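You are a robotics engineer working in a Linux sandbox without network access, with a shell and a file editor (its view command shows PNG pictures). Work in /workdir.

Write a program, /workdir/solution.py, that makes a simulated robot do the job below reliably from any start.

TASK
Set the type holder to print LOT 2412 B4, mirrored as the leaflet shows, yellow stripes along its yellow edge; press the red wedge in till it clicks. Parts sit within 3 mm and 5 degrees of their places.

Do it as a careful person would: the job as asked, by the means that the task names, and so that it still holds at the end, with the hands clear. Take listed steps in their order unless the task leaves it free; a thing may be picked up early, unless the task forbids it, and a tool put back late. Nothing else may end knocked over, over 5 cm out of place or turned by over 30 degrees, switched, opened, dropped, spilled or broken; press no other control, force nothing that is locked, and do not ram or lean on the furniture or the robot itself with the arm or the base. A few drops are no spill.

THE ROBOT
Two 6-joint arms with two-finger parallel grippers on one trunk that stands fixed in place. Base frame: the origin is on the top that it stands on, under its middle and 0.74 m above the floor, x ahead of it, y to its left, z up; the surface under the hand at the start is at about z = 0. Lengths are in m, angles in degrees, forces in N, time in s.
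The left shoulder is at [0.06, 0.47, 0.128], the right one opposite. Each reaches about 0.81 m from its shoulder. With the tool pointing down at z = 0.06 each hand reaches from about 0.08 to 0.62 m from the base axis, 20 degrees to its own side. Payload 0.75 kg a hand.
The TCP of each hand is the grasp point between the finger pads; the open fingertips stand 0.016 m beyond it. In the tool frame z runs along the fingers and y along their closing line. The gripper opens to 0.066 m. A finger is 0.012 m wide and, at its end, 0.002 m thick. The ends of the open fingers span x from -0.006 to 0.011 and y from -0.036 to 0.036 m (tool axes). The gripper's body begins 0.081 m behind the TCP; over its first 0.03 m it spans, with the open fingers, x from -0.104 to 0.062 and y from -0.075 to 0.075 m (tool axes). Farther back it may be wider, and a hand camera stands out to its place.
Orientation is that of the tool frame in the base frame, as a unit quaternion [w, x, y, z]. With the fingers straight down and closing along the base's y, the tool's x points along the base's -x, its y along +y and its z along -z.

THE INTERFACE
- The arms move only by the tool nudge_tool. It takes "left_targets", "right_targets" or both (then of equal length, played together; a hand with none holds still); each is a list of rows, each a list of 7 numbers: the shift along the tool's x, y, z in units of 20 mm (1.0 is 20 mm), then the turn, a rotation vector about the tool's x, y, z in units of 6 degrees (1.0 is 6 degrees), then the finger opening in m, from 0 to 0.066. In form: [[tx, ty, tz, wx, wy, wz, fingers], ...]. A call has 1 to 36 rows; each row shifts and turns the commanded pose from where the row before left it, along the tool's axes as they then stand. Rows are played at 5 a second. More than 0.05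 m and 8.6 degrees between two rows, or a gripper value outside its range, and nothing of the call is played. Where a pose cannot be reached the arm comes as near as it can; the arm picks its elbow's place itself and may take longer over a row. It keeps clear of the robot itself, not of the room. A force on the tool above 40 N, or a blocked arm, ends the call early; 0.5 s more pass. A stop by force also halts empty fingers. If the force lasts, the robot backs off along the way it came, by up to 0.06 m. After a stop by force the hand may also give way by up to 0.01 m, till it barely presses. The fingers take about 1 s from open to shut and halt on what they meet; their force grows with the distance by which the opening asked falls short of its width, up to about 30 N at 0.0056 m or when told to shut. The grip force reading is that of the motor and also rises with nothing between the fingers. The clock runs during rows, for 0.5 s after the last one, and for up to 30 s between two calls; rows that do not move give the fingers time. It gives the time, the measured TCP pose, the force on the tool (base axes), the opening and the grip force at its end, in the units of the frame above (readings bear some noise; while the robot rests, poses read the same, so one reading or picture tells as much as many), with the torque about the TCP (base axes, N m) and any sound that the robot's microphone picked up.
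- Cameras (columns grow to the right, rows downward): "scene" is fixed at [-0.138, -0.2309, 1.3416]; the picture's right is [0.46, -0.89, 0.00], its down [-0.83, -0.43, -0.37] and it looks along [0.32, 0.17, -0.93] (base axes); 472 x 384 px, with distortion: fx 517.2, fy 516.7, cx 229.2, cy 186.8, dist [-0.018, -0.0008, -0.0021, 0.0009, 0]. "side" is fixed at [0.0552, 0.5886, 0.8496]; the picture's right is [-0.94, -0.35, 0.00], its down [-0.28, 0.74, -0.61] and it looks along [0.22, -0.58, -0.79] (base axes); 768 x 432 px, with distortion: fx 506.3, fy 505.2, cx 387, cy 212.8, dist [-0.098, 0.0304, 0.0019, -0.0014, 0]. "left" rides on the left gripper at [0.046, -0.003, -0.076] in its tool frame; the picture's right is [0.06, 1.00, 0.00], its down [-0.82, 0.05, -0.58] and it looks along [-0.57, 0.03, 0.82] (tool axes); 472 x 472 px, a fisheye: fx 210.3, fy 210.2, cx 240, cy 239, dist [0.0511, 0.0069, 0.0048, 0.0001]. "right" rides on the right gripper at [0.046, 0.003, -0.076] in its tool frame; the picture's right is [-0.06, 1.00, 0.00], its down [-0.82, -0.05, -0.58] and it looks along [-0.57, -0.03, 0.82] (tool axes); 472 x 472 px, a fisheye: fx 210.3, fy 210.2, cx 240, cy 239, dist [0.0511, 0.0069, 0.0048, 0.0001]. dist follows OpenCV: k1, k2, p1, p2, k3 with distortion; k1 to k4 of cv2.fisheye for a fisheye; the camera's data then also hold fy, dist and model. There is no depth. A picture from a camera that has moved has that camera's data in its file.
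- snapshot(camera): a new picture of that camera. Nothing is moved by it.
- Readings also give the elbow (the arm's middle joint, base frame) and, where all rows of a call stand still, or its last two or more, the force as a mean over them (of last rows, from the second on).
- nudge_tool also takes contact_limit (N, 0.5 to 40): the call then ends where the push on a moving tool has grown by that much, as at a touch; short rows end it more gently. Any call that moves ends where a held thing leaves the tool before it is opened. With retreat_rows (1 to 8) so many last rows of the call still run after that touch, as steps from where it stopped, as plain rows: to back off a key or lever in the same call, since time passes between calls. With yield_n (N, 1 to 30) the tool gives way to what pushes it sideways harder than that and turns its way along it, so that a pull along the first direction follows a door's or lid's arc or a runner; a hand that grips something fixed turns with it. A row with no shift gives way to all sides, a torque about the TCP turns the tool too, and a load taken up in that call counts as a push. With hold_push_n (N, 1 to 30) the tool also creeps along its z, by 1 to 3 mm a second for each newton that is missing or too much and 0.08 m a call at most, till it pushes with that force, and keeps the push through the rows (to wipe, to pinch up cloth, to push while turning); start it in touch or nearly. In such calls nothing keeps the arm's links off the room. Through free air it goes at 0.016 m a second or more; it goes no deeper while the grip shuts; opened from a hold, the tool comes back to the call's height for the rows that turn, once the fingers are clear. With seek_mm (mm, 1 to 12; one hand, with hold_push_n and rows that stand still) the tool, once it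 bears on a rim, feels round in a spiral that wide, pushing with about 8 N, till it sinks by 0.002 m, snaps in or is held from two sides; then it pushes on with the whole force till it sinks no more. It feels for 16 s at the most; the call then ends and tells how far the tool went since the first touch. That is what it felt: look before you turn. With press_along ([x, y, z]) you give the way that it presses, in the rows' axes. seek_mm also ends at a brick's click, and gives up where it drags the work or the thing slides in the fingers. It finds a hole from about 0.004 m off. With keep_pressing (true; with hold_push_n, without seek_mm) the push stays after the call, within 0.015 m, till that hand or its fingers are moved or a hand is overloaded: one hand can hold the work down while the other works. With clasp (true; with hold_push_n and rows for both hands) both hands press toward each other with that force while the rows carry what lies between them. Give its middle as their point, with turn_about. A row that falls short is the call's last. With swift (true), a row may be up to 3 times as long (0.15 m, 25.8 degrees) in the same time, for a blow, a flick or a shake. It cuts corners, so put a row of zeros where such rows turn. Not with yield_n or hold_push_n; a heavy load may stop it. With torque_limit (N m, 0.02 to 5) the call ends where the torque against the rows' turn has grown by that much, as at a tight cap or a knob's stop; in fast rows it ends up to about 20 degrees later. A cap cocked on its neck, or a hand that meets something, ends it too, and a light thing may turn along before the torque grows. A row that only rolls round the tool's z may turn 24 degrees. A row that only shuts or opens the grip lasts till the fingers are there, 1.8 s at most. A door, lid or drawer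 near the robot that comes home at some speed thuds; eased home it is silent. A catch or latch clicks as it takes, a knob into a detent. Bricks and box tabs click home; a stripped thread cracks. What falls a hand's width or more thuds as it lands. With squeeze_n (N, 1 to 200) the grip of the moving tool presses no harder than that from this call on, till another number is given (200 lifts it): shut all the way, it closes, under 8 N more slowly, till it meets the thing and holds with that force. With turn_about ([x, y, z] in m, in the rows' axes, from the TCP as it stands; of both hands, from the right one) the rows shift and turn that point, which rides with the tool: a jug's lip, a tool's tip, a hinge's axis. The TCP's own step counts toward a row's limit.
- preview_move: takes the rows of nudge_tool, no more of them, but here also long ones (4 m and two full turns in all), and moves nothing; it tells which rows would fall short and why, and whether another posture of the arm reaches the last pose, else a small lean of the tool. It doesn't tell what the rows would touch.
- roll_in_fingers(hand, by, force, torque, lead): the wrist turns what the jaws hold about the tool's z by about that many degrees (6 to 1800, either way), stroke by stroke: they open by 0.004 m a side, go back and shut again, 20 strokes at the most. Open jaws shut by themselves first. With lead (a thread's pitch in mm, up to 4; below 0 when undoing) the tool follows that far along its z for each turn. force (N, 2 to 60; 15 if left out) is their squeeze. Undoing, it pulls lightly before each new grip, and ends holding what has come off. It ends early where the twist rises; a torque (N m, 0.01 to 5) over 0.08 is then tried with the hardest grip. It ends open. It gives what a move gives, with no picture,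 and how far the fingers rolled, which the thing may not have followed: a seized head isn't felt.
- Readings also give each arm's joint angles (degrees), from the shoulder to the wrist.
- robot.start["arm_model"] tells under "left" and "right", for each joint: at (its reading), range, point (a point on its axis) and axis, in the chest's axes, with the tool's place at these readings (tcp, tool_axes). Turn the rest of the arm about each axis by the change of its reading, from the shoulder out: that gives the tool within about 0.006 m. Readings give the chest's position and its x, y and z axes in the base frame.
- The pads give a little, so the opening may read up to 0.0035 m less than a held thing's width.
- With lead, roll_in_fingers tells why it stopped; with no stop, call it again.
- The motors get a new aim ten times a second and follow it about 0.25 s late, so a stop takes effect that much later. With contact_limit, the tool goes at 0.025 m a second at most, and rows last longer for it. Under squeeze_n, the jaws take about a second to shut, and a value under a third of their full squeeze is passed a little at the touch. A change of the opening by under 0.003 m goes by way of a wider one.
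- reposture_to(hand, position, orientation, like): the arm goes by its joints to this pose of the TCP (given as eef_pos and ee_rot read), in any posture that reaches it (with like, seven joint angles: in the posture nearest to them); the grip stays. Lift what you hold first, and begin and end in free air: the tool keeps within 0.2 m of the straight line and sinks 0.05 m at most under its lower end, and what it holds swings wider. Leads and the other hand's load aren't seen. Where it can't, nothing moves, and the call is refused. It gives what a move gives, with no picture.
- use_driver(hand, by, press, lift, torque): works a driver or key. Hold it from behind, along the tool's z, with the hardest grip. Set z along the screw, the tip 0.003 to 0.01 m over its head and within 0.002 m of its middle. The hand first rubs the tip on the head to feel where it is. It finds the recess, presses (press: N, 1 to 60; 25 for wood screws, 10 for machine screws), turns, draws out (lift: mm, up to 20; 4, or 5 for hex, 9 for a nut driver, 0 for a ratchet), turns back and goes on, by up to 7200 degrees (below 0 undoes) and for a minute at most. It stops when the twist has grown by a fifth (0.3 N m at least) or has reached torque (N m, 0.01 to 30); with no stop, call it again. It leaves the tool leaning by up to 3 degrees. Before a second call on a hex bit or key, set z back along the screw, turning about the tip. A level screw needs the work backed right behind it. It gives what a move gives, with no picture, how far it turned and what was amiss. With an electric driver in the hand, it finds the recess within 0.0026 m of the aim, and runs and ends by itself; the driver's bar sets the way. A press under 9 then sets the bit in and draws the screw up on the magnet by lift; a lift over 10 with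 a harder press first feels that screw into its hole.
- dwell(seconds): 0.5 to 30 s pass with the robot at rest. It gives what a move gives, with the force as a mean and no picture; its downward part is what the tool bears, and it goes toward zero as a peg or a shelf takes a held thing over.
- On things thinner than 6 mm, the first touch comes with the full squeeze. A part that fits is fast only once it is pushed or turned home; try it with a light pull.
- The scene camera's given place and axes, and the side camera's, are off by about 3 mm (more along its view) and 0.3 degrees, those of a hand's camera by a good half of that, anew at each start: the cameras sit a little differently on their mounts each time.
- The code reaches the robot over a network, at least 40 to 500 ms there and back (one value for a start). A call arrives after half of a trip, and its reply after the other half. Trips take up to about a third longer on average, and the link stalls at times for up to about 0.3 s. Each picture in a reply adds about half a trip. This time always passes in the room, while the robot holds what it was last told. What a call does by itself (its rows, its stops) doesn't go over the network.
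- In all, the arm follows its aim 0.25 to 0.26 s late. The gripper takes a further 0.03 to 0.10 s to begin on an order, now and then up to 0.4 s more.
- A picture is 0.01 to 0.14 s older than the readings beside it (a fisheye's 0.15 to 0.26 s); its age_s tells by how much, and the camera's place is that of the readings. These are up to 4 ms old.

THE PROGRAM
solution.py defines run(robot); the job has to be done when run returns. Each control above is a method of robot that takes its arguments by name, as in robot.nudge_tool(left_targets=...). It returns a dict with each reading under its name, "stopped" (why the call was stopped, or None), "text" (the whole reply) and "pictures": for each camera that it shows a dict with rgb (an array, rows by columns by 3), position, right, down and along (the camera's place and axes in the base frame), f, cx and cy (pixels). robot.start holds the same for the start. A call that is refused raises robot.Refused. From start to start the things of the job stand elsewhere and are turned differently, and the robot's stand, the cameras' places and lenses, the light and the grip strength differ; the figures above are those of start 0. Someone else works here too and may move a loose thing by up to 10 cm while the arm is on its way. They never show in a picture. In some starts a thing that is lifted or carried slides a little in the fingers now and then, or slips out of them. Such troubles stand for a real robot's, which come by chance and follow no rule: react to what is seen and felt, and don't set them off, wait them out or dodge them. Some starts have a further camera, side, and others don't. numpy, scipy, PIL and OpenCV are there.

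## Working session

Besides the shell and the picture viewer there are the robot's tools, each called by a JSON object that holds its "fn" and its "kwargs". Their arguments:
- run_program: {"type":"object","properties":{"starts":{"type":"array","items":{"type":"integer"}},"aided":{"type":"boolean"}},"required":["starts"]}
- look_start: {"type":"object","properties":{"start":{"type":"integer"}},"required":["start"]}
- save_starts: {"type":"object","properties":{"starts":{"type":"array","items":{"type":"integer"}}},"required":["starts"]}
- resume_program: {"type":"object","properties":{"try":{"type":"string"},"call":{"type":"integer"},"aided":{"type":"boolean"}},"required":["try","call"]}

Start 0 reads:
t: 0.0
left_eef_pos: [0.37, 0.1957, 0.2158]
left_ee_rot: [-0.004, 0.0, 1.0, 0.004]
left_ft_force: [-1.1, -0.5, -1.2]
left_ft_torque: [-0.03, 0.0, -0.02]
left_width: 0.0661
left_finger_force: 0.1
left_joint angles: [41.5, 11.1, 0.0, 78.0, 0.0, 91.6, 41.4]
left_elbow: [0.1472, 0.393, 0.4109]
right_eef_pos: [0.3221, -0.1463, 0.2148]
right_ee_rot: [-0.004, -0.001, 1.0, -0.005]
right_ft_force: [-0.5, -0.4, -0.3]
right_ft_torque: [0.0, 0.01, 0.01]
right_width: 0.0661
right_finger_force: 0.0
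right_joint angles: [51.0, 11.7, 0.0, 77.3, 0.0, 91.7, 50.8]
right_elbow: [0.135, -0.377, 0.4099]
chest position: [0.0001, -0.0001, 0.1278]
chest axes: [[1.0, 0.0, 0.0], [0.0, 1.0, 0.0], [0.0, 0.0, 1.0]]
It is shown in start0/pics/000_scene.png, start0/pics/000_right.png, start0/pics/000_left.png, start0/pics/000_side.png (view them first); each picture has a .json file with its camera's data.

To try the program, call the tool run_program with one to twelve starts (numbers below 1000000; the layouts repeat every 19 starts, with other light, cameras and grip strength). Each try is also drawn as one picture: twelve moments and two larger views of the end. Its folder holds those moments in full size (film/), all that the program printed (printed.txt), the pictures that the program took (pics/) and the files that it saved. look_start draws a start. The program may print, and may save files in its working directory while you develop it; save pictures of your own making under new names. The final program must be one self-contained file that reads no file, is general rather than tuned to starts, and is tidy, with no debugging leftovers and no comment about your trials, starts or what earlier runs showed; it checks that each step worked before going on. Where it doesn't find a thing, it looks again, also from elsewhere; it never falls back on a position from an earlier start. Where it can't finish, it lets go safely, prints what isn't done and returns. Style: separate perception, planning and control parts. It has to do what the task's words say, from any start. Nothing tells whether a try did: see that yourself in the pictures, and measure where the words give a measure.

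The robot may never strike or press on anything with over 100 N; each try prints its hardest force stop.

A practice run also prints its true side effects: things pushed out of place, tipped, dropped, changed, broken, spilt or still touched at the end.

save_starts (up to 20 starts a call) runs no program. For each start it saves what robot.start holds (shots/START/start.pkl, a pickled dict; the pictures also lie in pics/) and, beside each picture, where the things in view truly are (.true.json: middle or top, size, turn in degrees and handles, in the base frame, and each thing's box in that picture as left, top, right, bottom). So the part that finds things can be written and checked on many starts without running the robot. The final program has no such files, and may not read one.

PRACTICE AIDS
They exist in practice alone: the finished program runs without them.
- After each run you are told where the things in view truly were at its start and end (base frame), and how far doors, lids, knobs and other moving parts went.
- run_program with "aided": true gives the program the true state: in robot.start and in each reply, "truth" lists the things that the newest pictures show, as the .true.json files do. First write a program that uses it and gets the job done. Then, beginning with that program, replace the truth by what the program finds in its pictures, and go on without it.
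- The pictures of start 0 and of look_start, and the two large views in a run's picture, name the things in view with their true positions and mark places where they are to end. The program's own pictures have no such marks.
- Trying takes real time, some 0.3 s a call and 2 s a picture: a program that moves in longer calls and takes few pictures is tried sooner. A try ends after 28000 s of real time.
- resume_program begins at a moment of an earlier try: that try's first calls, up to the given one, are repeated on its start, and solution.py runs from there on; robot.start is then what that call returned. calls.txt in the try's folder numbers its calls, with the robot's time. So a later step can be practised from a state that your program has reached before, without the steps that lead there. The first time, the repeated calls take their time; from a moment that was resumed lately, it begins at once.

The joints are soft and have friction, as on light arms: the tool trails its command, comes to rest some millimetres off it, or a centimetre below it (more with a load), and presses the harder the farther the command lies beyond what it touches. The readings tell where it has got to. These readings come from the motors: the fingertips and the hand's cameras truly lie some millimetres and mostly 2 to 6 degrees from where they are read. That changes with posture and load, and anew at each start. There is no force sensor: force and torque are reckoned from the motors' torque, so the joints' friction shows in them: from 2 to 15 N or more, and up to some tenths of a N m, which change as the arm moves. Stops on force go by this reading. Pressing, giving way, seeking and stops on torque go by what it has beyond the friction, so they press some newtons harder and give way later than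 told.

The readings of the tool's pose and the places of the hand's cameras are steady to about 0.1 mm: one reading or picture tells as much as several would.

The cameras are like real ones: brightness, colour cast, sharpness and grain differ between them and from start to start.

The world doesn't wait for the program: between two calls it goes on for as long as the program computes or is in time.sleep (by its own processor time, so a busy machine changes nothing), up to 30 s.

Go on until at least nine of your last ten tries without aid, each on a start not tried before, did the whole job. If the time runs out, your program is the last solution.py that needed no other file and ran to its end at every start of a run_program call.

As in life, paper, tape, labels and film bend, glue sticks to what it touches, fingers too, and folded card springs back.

```bash
cd /workdir; ls -laR . | head -50; cat start0/pics/*.json; nproc; python3 -c "import cv2, scipy, numpy; print(cv2.__version__, scipy.__version__, numpy.__version__)"; pip list 2>/dev/null
```

```text
.:
total 16
drwxr-xr-x  4 agent agent 4096 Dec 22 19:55 .
drwxr-xr-x 22 root  root  4096 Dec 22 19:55 ..
drwxr-xr-x  2 agent agent 4096 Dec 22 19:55 pics
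drwxr-xr-x  3 agent agent 4096 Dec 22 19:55 start0

./pics:
total 8
drwxr-xr-x 2 agent agent 4096 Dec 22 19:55 .
drwxr-xr-x 4 agent agent 4096 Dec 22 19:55 ..

./start0:
total 12
drwxr-xr-x 3 agent agent 4096 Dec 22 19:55 .
drwxr-xr-x 4 agent agent 4096 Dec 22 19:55 ..
drwxr-xr-x 2 agent agent 4096 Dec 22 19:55 pics

./start0/pics:
total 1372
drwxr-xr-x 2 agent agent   4096 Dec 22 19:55 .
drwxr-xr-x 3 agent agent   4096 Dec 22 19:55 ..
-rw-r--r-- 1 agent agent    272 Jan  1  1970 000_left.json
-rw-r--r-- 1 agent agent 331921 Jan  1  1970 000_left.png
-rw-r--r-- 1 agent agent    272 Jan  1  1970 000_right.json
-rw-r--r-- 1 agent agent 281487 Jan  1  1970 000_right.png
-rw-r--r-- 1 agent agent    276 Jan  1  1970 000_scene.json
-rw-r--r-- 1 agent agent 316290 Jan  1  1970 000_scene.png
-rw-r--r-- 1 agent agent    277 Jan  1  1970 000_side.json
-rw-r--r-- 1 agent agent 440004 Jan  1  1970 000_side.png
{"position": [0.3235, 0.1919, 0.2917], "right": [-0.0609, 0.9981, 0.0071], "down": [0.8209, 0.046, 0.5692], "along": [0.5678, 0.0405, -0.8222], "f": 210.3, "cx": 240.0, "cy": 239.0, "fy": 210.2, "dist": [0.0511, 0.0069, 0.0048, 0.0001], "model": "fisheye", "age_s": 0.225}{"position": [0.276, -0.1421, 0.2908], "right": [0.0563, 0.9984, -0.0121], "down": [0.8211, -0.0395, 0.5695], "along": [0.568, -0.042, -0.822], "f": 210.3, "cx": 240.0, "cy": 239.0, "fy": 210.2, "dist": [0.0511, 0.0069, 0.0048, 0.0001], "model": "fisheye", "age_s": 0.181}{"position": [-0.138, -0.2309, 1.3416], "right": [0.4617, -0.8871, 0.0], "down": [-0.8255, -0.4296, -0.3659], "along": [0.3246, 0.1689, -0.9306], "f": 517.2, "cx": 229.2, "cy": 186.8, "fy": 516.7, "dist": [-0.018, -0.0008, -0.0021, 0.0009, 0], "model": "radial", "age_s": 0.1}{"position": [0.0552, 0.5886, 0.8496], "right": [-0.9359, -0.3522, 0.0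], "down": [-0.2778, 0.7383, -0.6145], "along": [0.2164, -0.5752, -0.7889], "f": 506.3, "cx": 387.0, "cy": 212.8, "fy": 505.2, "dist": [-0.098, 0.0304, 0.0019, -0.0014, 0], "model": "radial", "age_s": 0.098}2
4.12.0 1.16.1 2.3.5
```

View /workdir/start0/pics/000_scene.png

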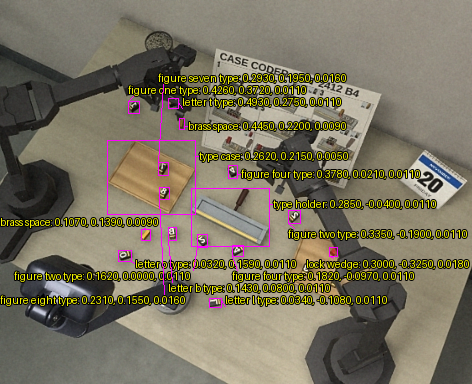

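View /workdir/start0/pics/000_right.png

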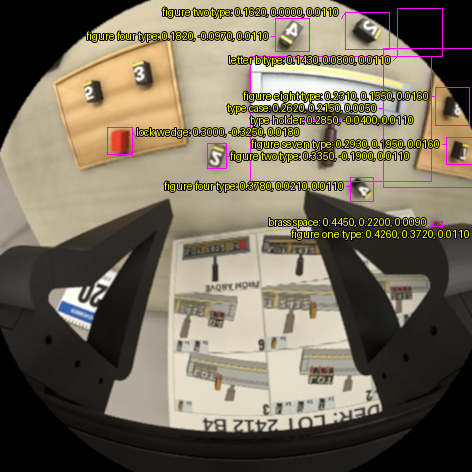

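View /workdir/start0/pics/000_left.png

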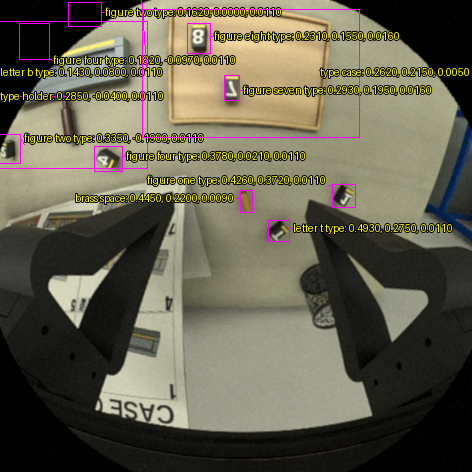

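View /workdir/start0/pics/000_side.png

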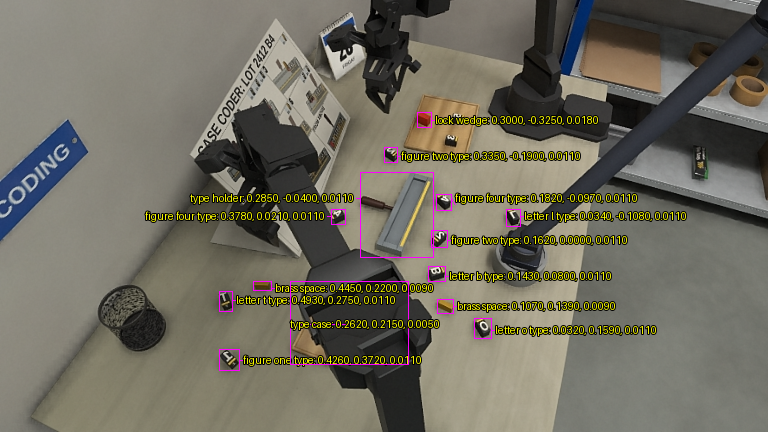

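{"fn": "save_starts", "kwargs": {"starts": [0,1,2,3,4,5,6,7,8,9,10,11,12,13,14,15,16,17,18]}}

```text
shots/0: start.pkl, pics/000_scene.true.json, pics/000_right.true.json, pics/000_left.true.json, pics/000_side.true.json
shots/1: start.pkl, pics/000_scene.true.json, pics/000_right.true.json, pics/000_left.true.json, pics/000_side.true.json
shots/2: start.pkl, pics/000_scene.true.json, pics/000_right.true.json, pics/000_left.true.json, pics/000_side.true.json
shots/3: start.pkl, pics/000_scene.true.json, pics/000_right.true.json, pics/000_left.true.json, pics/000_side.true.json
shots/4: start.pkl, pics/000_scene.true.json, pics/000_right.true.json, pics/000_left.true.json, pics/000_side.true.json
shots/5: start.pkl, pics/000_scene.true.json, pics/000_right.true.json, pics/000_left.true.json, pics/000_side.true.json
shots/6: start.pkl, pics/000_scene.true.json, pics/000_right.true.json, pics/000_left.true.json, pics/000_side.true.json
shots/7: start.pkl, pics/000_scene.true.json, pics/000_right.true.json, pics/000_left.true.json, pics/000_side.true.json
shots/8: start.pkl, pics/000_scene.true.json, pics/000_right.true.json, pics/000_left.true.json, pics/000_side.true.json
shots/9: start.pkl, pics/000_scene.true.json, pics/000_right.true.json, pics/000_left.true.json, pics/000_side.true.json
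shots/10: start.pkl, pics/000_scene.true.json, pics/000_right.true.json, pics/000_left.true.json, pics/000_side.true.json
shots/11: start.pkl, pics/000_scene.true.json, pics/000_right.true.json, pics/000_left.true.json, pics/000_side.true.json
shots/12: start.pkl, pics/000_scene.true.json, pics/000_right.true.json, pics/000_left.true.json, pics/000_side.true.json
shots/13: start.pkl, pics/000_scene.true.json, pics/000_right.true.json, pics/000_left.true.json, pics/000_side.true.json
shots/14: start.pkl, pics/000_scene.true.json, pics/000_right.true.json, pics/000_left.true.json, pics/000_side.true.json
shots/15: start.pkl, pics/000_scene.true.json, pics/000_right.true.json, pics/000_left.true.json, pics/000_side.true.json
shots/16: start.pkl, pics/000_scene.true.json, pics/000_right.true.json, pics/000_left.true.json, pics/000_side.true.json
shots/17: start.pkl, pics/000_scene.true.json, pics/000_right.true.json, pics/000_left.true.json, pics/000_side.true.json
shots/18: start.pkl, pics/000_scene.true.json, pics/000_right.true.json, pics/000_left.true.json, pics/000_side.true.json
```

```bash
cd /workdir; ls shots/0 shots/0/pics; cat shots/0/pics/000_scene.true.json; echo; python3 -c "
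import pickle
s=pickle.load(open('shots/0/start.pkl','rb'))
for k,v in s.items():
    if k=='pictures':
        for c,p in v.items(): print(c,{a:(b if a!='rgb' else b.shape) for a,b in p.items()})
    else: print(k,repr(v))
"
```

```text
shots/0:
pics
start.pkl

shots/0/pics:
000_left.json
000_left.png
000_left.true.json
000_right.json
000_right.png
000_right.true.json
000_scene.json
000_scene.png
000_scene.true.json
000_side.json
000_side.png
000_side.true.json
{"time_s": 0.0, "things": [{"name": "type holder", "centre": [0.285, -0.04, 0.011], "size": [0.206, 0.127, 0.022], "yaw": -90.0, "tilt": 0, "foot_top_z": [0.0, 0.022], "box": [191, 188, 269, 246]}, {"name": "letter l type", "centre": [0.034, -0.108, 0.011], "size": [0.016, 0.028, 0.022], "yaw": 39.0, "tilt": 0, "foot_top_z": [0.0, 0.022], "box": [209, 298, 221, 307]}, {"name": "letter o type", "centre": [0.032, 0.159, 0.011], "size": [0.016, 0.028, 0.022], "yaw": 46.0, "tilt": 0, "foot_top_z": [0.0, 0.022], "box": [118, 250, 131, 261]}, {"name": "letter t type", "centre": [0.493, 0.275, 0.011], "size": [0.016, 0.028, 0.022], "yaw": -134.0, "tilt": 0, "foot_top_z": [0.0, 0.022], "box": [168, 98, 178, 108]}, {"name": "brass space", "centre": [0.107, 0.139, 0.009], "size": [0.01, 0.028, 0.018], "yaw": 82.0, "tilt": 0, "foot_top_z": [0.0, 0.018], "box": [141, 229, 150, 240]}, {"name": "figure two type", "centre": [0.335, -0.19, 0.011], "size": [0.016, 0.028, 0.022], "yaw": -111.0, "tilt": 0, "foot_top_z": [0.0, 0.022], "box": [288, 210, 300, 223]}, {"name": "figure four type", "centre": [0.182, -0.097, 0.011], "size": [0.016, 0.028, 0.022], "yaw": 58.0, "tilt": 0, "foot_top_z": [0.0, 0.022], "box": [232, 245, 243, 256]}, {"name": "figure one type", "centre": [0.426, 0.372, 0.011], "size": [0.016, 0.028, 0.022], "yaw":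 -110.0, "tilt": 0, "foot_top_z": [0.0, 0.022], "box": [128, 101, 139, 113]}, {"name": "figure two type", "centre": [0.162, 0.0, 0.011], "size": [0.016, 0.028, 0.022], "yaw": 155.0, "tilt": 0, "foot_top_z": [0.0, 0.022], "box": [197, 234, 207, 247]}, {"name": "brass space", "centre": [0.445, 0.22, 0.009], "size": [0.01, 0.028, 0.018], "yaw": 109.0, "tilt": 0, "foot_top_z": [0.0, 0.018], "box": [179, 118, 184, 129]}, {"name": "letter b type", "centre": [0.143, 0.08, 0.011], "size": [0.016, 0.028, 0.022], "yaw": -50.0, "tilt": 0, "foot_top_z": [0.0, 0.022], "box": [168, 227, 176, 240]}, {"name": "figure four type", "centre": [0.378, 0.021, 0.011], "size": [0.016, 0.028, 0.022], "yaw": 142.0, "tilt": 0, "foot_top_z": [0.0, 0.022], "box": [228, 165, 237, 178]}, {"name": "lock wedge", "centre": [0.3, -0.325, 0.018], "size": [0.016, 0.028, 0.025], "yaw": -104.0, "tilt": 0, "foot_top_z": [0.005, 0.03], "box": [329, 247, 337, 256]}, {"name": "figure seven type", "centre": [0.293, 0.195, 0.016], "size": [0.016, 0.028, 0.022], "yaw": -90.0, "tilt": 0, "foot_top_z": [0.005, 0.027], "box": [158, 162, 168, 175]}, {"name": "type case", "centre": [0.262, 0.215, 0.005], "size": [0.2, 0.15, 0.01], "yaw": -90.0, "tilt": 0, "foot_top_z": [0.0, 0.01], "box": [107, 140, 195, 214]}, {"name": "figure eight type", "centre": [0.231, 0.155, 0.016], "size": [0.016, 0.028, 0.022], "yaw": -90.0, "tilt": 0, "foot_top_z": [0.005, 0.027], "box": [159, 187, 169, 199]}]}
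stopped None
text 't: 0.0\nleft_eef_pos: [0.37, 0.1957, 0.2158]\nleft_ee_rot: [-0.004, 0.0, 1.0, 0.004]\nleft_ft_force: [-1.1, -0.5, -1.2]\nleft_ft_torque: [-0.03, 0.0, -0.02]\nleft_width: 0.0661\nleft_finger_force: 0.1\nleft_joint angles: [41.5, 11.1, 0.0, 78.0, 0.0, 91.6, 41.4]\nleft_elbow: [0.1472, 0.393, 0.4109]\nright_eef_pos: [0.3221, -0.1463, 0.2148]\nright_ee_rot: [-0.004, -0.001, 1.0, -0.005]\nright_ft_force: [-0.5, -0.4, -0.3]\nright_ft_torque: [0.0, 0.01, 0.01]\nright_width: 0.0661\nright_finger_force: 0.0\nright_joint angles: [51.0, 11.7, 0.0, 77.3, 0.0, 91.7, 50.8]\nright_elbow: [0.135, -0.377, 0.4099]\nchest position: [0.0001, -0.0001, 0.1278]\nchest axes: [[1.0, 0.0, 0.0], [0.0, 1.0, 0.0], [0.0, 0.0, 1.0]]'
t 0.0
left_eef_pos [0.37, 0.1957, 0.2158]
left_ee_rot [-0.004, 0.0, 1.0, 0.004]
left_ft_force [-1.1, -0.5, -1.2]
left_ft_torque [-0.03, 0.0, -0.02]
left_width 0.0661
left_finger_force 0.1
left_joint angles [41.5, 11.1, 0.0, 78.0, 0.0, 91.6, 41.4]
left_elbow [0.1472, 0.393, 0.4109]
right_eef_pos [0.3221, -0.1463, 0.2148]
right_ee_rot [-0.004, -0.001, 1.0, -0.005]
right_ft_force [-0.5, -0.4, -0.3]
right_ft_torque [0.0, 0.01, 0.01]
right_width 0.0661
right_finger_force 0.0
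right_joint angles [51.0, 11.7, 0.0, 77.3, 0.0, 91.7, 50.8]
right_elbow [0.135, -0.377, 0.4099]
chest position [0.0001, -0.0001, 0.1278]
chest axes [[1.0, 0.0, 0.0], [0.0, 1.0, 0.0], [0.0, 0.0, 1.0]]
scene {'position': array([-0.138 , -0.2309,  1.3416]), 'right': array([ 0.4617, -0.8871,  0.    ]), 'down': array([-0.8255, -0.4296, -0.3659]), 'along': array([ 0.3246,  0.1689, -0.9306]), 'f': 517.2, 'cx': 229.2, 'cy': 186.8, 'fy': 516.7, 'dist': array([-0.018 , -0.0008, -0.0021,  0.0009,  0.    ]), 'model': 'radial', 'age_s': 0.1, 'rgb': (384, 472, 3)}
right {'position': array([ 0.276 , -0.1421,  0.2908]), 'right': array([ 0.0563,  0.9984, -0.0121]), 'down': array([ 0.8211, -0.0395,  0.5695]), 'along': array([ 0.568, -0.042, -0.822]), 'f': 210.3, 'cx': 240.0, 'cy': 239.0, 'fy': 210.2, 'dist': array([0.0511, 0.0069, 0.0048, 0.0001]), 'model': 'fisheye', 'age_s': 0.181, 'rgb': (472, 472, 3)}
left {'position': array([0.3235, 0.1919, 0.2917]), 'right': array([-0.0609,  0.9981,  0.0071]), 'down': array([0.8209, 0.046 , 0.5692]), 'along': array([ 0.5678,  0.0405, -0.8222]), 'f': 210.3, 'cx': 240.0, 'cy': 239.0, 'fy': 210.2, 'dist': array([0.0511, 0.0069, 0.0048, 0.0001]), 'model': 'fisheye', 'age_s': 0.225, 'rgb': (472, 472, 3)}
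side {'position': array([0.0552, 0.5886, 0.8496]), 'right': array([-0.9359, -0.3522,  0.    ]), 'down': array([-0.2778,  0.7383, -0.6145]), 'along': array([ 0.2164, -0.5752, -0.7889]), 'f': 506.3, 'cx': 387.0, 'cy': 212.8, 'fy': 505.2, 'dist': array([-0.098 ,  0.0304,  0.0019, -0.0014,  0.    ]), 'model': 'radial', 'age_s': 0.098, 'rgb': (432, 768, 3)}
arm_model {'left': {'at': [41.5, 11.13, 0.0, 77.99, 0.01, 91.58, 41.43], 'range': [[-175.0, 175.0], [-104.0, 70.0], [0.0, 0.0], [2.0, 178.0], [-175.0, 175.0], [-105.0, 126.0], [-175.0, 175.0]], 'point': [[0.06, 0.47, -0.048], [0.06, 0.47, 0.0], [0.06, 0.47, 0.0], [0.1471, 0.3929, 0.2829], [0.2969, 0.2604, 0.286], [0.3718, 0.1942, 0.2876], [0.3708, 0.195, 0.1828]], 'axis': [[0.0, 0.0, -1.0], [0.6626, 0.749, 0.0], [0.0, 0.0, 0.0], [0.6626, 0.749, 0.0], [-0.7489, 0.6625, -0.0155], [0.6626, 0.749, -0.0002], [0.0092, -0.0079, 0.9999]], 'slides': [False, False, False, False, False, False, False], 'tcp': [0.37, 0.1957, 0.0878], 'tool_axes': [[-1.0, 0.0004, 0.0084], [0.0005, 1.0, 0.0079], [-0.0084, 0.0079, -0.9999]]}, 'right': {'at': [51.0, 11.72, 0.0, 77.35, 0.04, 91.74, 50.84], 'range': [[-175.0, 175.0], [-104.0, 70.0], [0.0, 0.0], [2.0, 178.0], [-175.0, 175.0], [-105.0, 126.0], [-175.0, 175.0]], 'point': [[0.06, -0.47, -0.048], [0.06, -0.47, 0.0], [0.06, -0.47, 0.0], [0.135, -0.3773, 0.2817], [0.2609, -0.2219, 0.2849], [0.3238, -0.1442, 0.2866], [0.3228, -0.1453, 0.1818]], 'axis': [[0.0, 0.0, 1.0], [-0.7771, 0.6294, 0.0], [0.0, 0.0, 0.0], [-0.7771, 0.6294, 0.0], [0.6293, 0.777, 0.0163], [-0.7771, 0.6294, 0.0007], [-0.0094, -0.0105, -0.9999]], 'slides': [False, False, False, False, False, False, False], 'tcp': [0.322, -0.1463, 0.0868], 'tool_axes': [[-1.0, -0.002, 0.0087], [-0.0021, 0.9999, -0.0105], [-0.0086, -0.0105, -0.9999]]}}
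```

```bash
cd /workdir; cat shots/0/pics/000_right.true.json; echo; cat shots/0/pics/000_side.true.json; free -g; which gcc g++ cc; python3 --version; python3 -c "import sklearn" ; python3 -c "import torch"; python3 -c "import matplotlib"; python3 -c "import mujoco"; fc-list | head; python3 -c "import PIL; print(PIL.__version__)"
```

```text
{"time_s": 0.0, "things": [{"name": "type holder", "centre": [0.285, -0.04, 0.011], "size": [0.206, 0.127, 0.022], "yaw": -90.0, "tilt": 0, "foot_top_z": [0.0, 0.022], "box": [250, 56, 431, 181]}, {"name": "letter l type", "centre": [0.034, -0.108, 0.011], "size": [0.016, 0.028, 0.022], "yaw": 39.0, "tilt": 0, "foot_top_z": [0.0, 0.022]}, {"name": "letter o type", "centre": [0.032, 0.159, 0.011], "size": [0.016, 0.028, 0.022], "yaw": 46.0, "tilt": 0, "foot_top_z": [0.0, 0.022]}, {"name": "letter t type", "centre": [0.493, 0.275, 0.011], "size": [0.016, 0.028, 0.022], "yaw": -134.0, "tilt": 0, "foot_top_z": [0.0, 0.022]}, {"name": "brass space", "centre": [0.107, 0.139, 0.009], "size": [0.01, 0.028, 0.018], "yaw": 82.0, "tilt": 0, "foot_top_z": [0.0, 0.018]}, {"name": "figure two type", "centre": [0.335, -0.19, 0.011], "size": [0.016, 0.028, 0.022], "yaw": -111.0, "tilt": 0, "foot_top_z": [0.0, 0.022], "box": [207, 143, 226, 168]}, {"name": "figure four type", "centre": [0.182, -0.097, 0.011], "size": [0.016, 0.028, 0.022], "yaw": 58.0, "tilt": 0, "foot_top_z": [0.0, 0.022], "box": [275, 18, 309, 51]}, {"name": "figure one type", "centre": [0.426, 0.372, 0.011], "size": [0.016, 0.028, 0.022], "yaw": -110.0, "tilt": 0, "foot_top_z": [0.0, 0.022], "box": [475, 215, 491, 232]}, {"name": "figure two type", "centre": [0.162, 0.0, 0.011], "size": [0.016, 0.028, 0.022], "yaw": 155.0, "tilt": 0, "foot_top_z": [0.0, 0.022], "box": [345, 12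, 389, 49]}, {"name": "brass space", "centre": [0.445, 0.22, 0.009], "size": [0.01, 0.028, 0.018], "yaw": 109.0, "tilt": 0, "foot_top_z": [0.0, 0.018], "box": [433, 221, 442, 226]}, {"name": "letter b type", "centre": [0.143, 0.08, 0.011], "size": [0.016, 0.028, 0.022], "yaw": -50.0, "tilt": 0, "foot_top_z": [0.0, 0.022], "box": [397, 8, 442, 56]}, {"name": "figure four type", "centre": [0.378, 0.021, 0.011], "size": [0.016, 0.028, 0.022], "yaw": 142.0, "tilt": 0, "foot_top_z": [0.0, 0.022], "box": [350, 177, 373, 201]}, {"name": "lock wedge", "centre": [0.3, -0.325, 0.018], "size": [0.016, 0.028, 0.025], "yaw": -104.0, "tilt": 0, "foot_top_z": [0.005, 0.03], "box": [107, 127, 132, 154]}, {"name": "figure seven type", "centre": [0.293, 0.195, 0.016], "size": [0.016, 0.028, 0.022], "yaw": -90.0, "tilt": 0, "foot_top_z": [0.005, 0.027], "box": [446, 137, 472, 164]}, {"name": "type case", "centre": [0.262, 0.215, 0.005], "size": [0.2, 0.15, 0.01], "yaw": -90.0, "tilt": 0, "foot_top_z": [0.0, 0.01], "box": [383, 48, 496, 187]}, {"name": "figure eight type", "centre": [0.231, 0.155, 0.016], "size": [0.016, 0.028, 0.022], "yaw": -90.0, "tilt": 0, "foot_top_z": [0.005, 0.027], "box": [435, 87, 469, 125]}]}
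{"time_s": 0.0, "things": [{"name": "type holder", "centre": [0.285, -0.04, 0.011], "size": [0.206, 0.127, 0.022], "yaw": -90.0, "tilt": 0, "foot_top_z": [0.0, 0.022], "box": [360, 172, 433, 257]}, {"name": "letter l type", "centre": [0.034, -0.108, 0.011], "size": [0.016, 0.028, 0.022], "yaw": 39.0, "tilt": 0, "foot_top_z": [0.0, 0.022], "box": [506, 209, 520, 226]}, {"name": "letter o type", "centre": [0.032, 0.159, 0.011], "size": [0.016, 0.028, 0.022], "yaw": 46.0, "tilt": 0, "foot_top_z": [0.0, 0.022], "box": [474, 318, 491, 338]}, {"name": "letter t type", "centre": [0.493, 0.275, 0.011], "size": [0.016, 0.028, 0.022], "yaw": -134.0, "tilt": 0, "foot_top_z": [0.0, 0.022], "box": [219, 291, 232, 311]}, {"name": "brass space", "centre": [0.107, 0.139, 0.009], "size": [0.01, 0.028, 0.018], "yaw": 82.0, "tilt": 0, "foot_top_z": [0.0, 0.018], "box": [437, 299, 453, 313]}, {"name": "figure two type", "centre": [0.335, -0.19, 0.011], "size": [0.016, 0.028, 0.022], "yaw": -111.0, "tilt": 0, "foot_top_z": [0.0, 0.022], "box": [384, 147, 397, 162]}, {"name": "figure four type", "centre": [0.182, -0.097, 0.011], "size": [0.016, 0.028, 0.022], "yaw": 58.0, "tilt": 0, "foot_top_z": [0.0, 0.022], "box": [436, 194, 451, 210]}, {"name": "figure one type", "centre": [0.426, 0.372, 0.011], "size": [0.016, 0.028, 0.022], "yaw": -110.0, "tilt": 0, "foot_top_z": [0.0, 0.022], "box": [219, 349, 239, 370]}, {"name": "figure two type", "centre": [0.162, 0.0, 0.011], "size": [0.016, 0.028, 0.022], "yaw": 155.0, "tilt": 0, "foot_top_z": [0.0, 0.022], "box": [431, 230, 447, 247]}, {"name": "brass space", "centre": [0.445, 0.22, 0.009], "size": [0.01, 0.028, 0.018], "yaw": 109.0, "tilt": 0, "foot_top_z": [0.0, 0.018], "box": [253, 281, 271, 290]}, {"name": "letter b type", "centre": [0.143, 0.08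, 0.011], "size": [0.016, 0.028, 0.022], "yaw": -50.0, "tilt": 0, "foot_top_z": [0.0, 0.022], "box": [428, 266, 445, 281]}, {"name": "figure four type", "centre": [0.378, 0.021, 0.011], "size": [0.016, 0.028, 0.022], "yaw": 142.0, "tilt": 0, "foot_top_z": [0.0, 0.022], "box": [331, 209, 345, 224]}, {"name": "lock wedge", "centre": [0.3, -0.325, 0.018], "size": [0.016, 0.028, 0.025], "yaw": -104.0, "tilt": 0, "foot_top_z": [0.005, 0.03], "box": [417, 112, 431, 127]}, {"name": "figure seven type", "centre": [0.293, 0.195, 0.016], "size": [0.016, 0.028, 0.022], "yaw": -90.0, "tilt": 0, "foot_top_z": [0.005, 0.027]}, {"name": "type case", "centre": [0.262, 0.215, 0.005], "size": [0.2, 0.15, 0.01], "yaw": -90.0, "tilt": 0, "foot_top_z": [0.0, 0.01], "box": [290, 281, 408, 364]}, {"name": "figure eight type", "centre": [0.231, 0.155, 0.016], "size": [0.016, 0.028, 0.022], "yaw": -90.0, "tilt": 0, "foot_top_z": [0.005, 0.027]}]}               total        used        free      shared  buff/cache   available
Mem:               3           0           3           0           0           3
Swap:              0           0           0
Python 3.13.15
12.3.0which: no gcc in (/usr/local/sbin:/usr/local/bin:/usr/sbin:/usr/bin:/sbin:/bin)
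which: no g++ in (/usr/local/sbin:/usr/local/bin:/usr/sbin:/usr/bin:/sbin:/bin)
which: no cc in (/usr/local/sbin:/usr/local/bin:/usr/sbin:/usr/bin:/sbin:/bin)
Traceback (most recent call last):
  File "<string>", line 1, in <module>
    import sklearn
ModuleNotFoundError: No module named 'sklearn'
Traceback (most recent call last):
  File "<string>", line 1, in <module>
    import torch
ModuleNotFoundError: No module named 'torch'
Traceback (most recent call last):
  File "<string>", line 1, in <module>
    import matplotlib
ModuleNotFoundError: No module named 'matplotlib'
bash: fc-list: command not found
```

```bash
cd /workdir; mkdir -p v; cat > up.py <<'E'
import sys,cv2
f=sys.argv[1]; out=sys.argv[2]; k=float(sys.argv[3])
im=cv2.imread(f)
if len(sys.argv)>4:
    x0,y0,x1,y1=map(int,sys.argv[4:8]); im=im[y0:y1,x0:x1]
cv2.imwrite(out,cv2.resize(im,None,fx=k,fy=k,interpolation=cv2.INTER_CUBIC))
E
python3 up.py shots/0/pics/000_right.png v/a.png 2.5; python3 up.py shots/0/pics/000_scene.png v/b.png 3; python3 up.py shots/0/pics/000_side.png v/c.png 2
```

```text
(no output)
```

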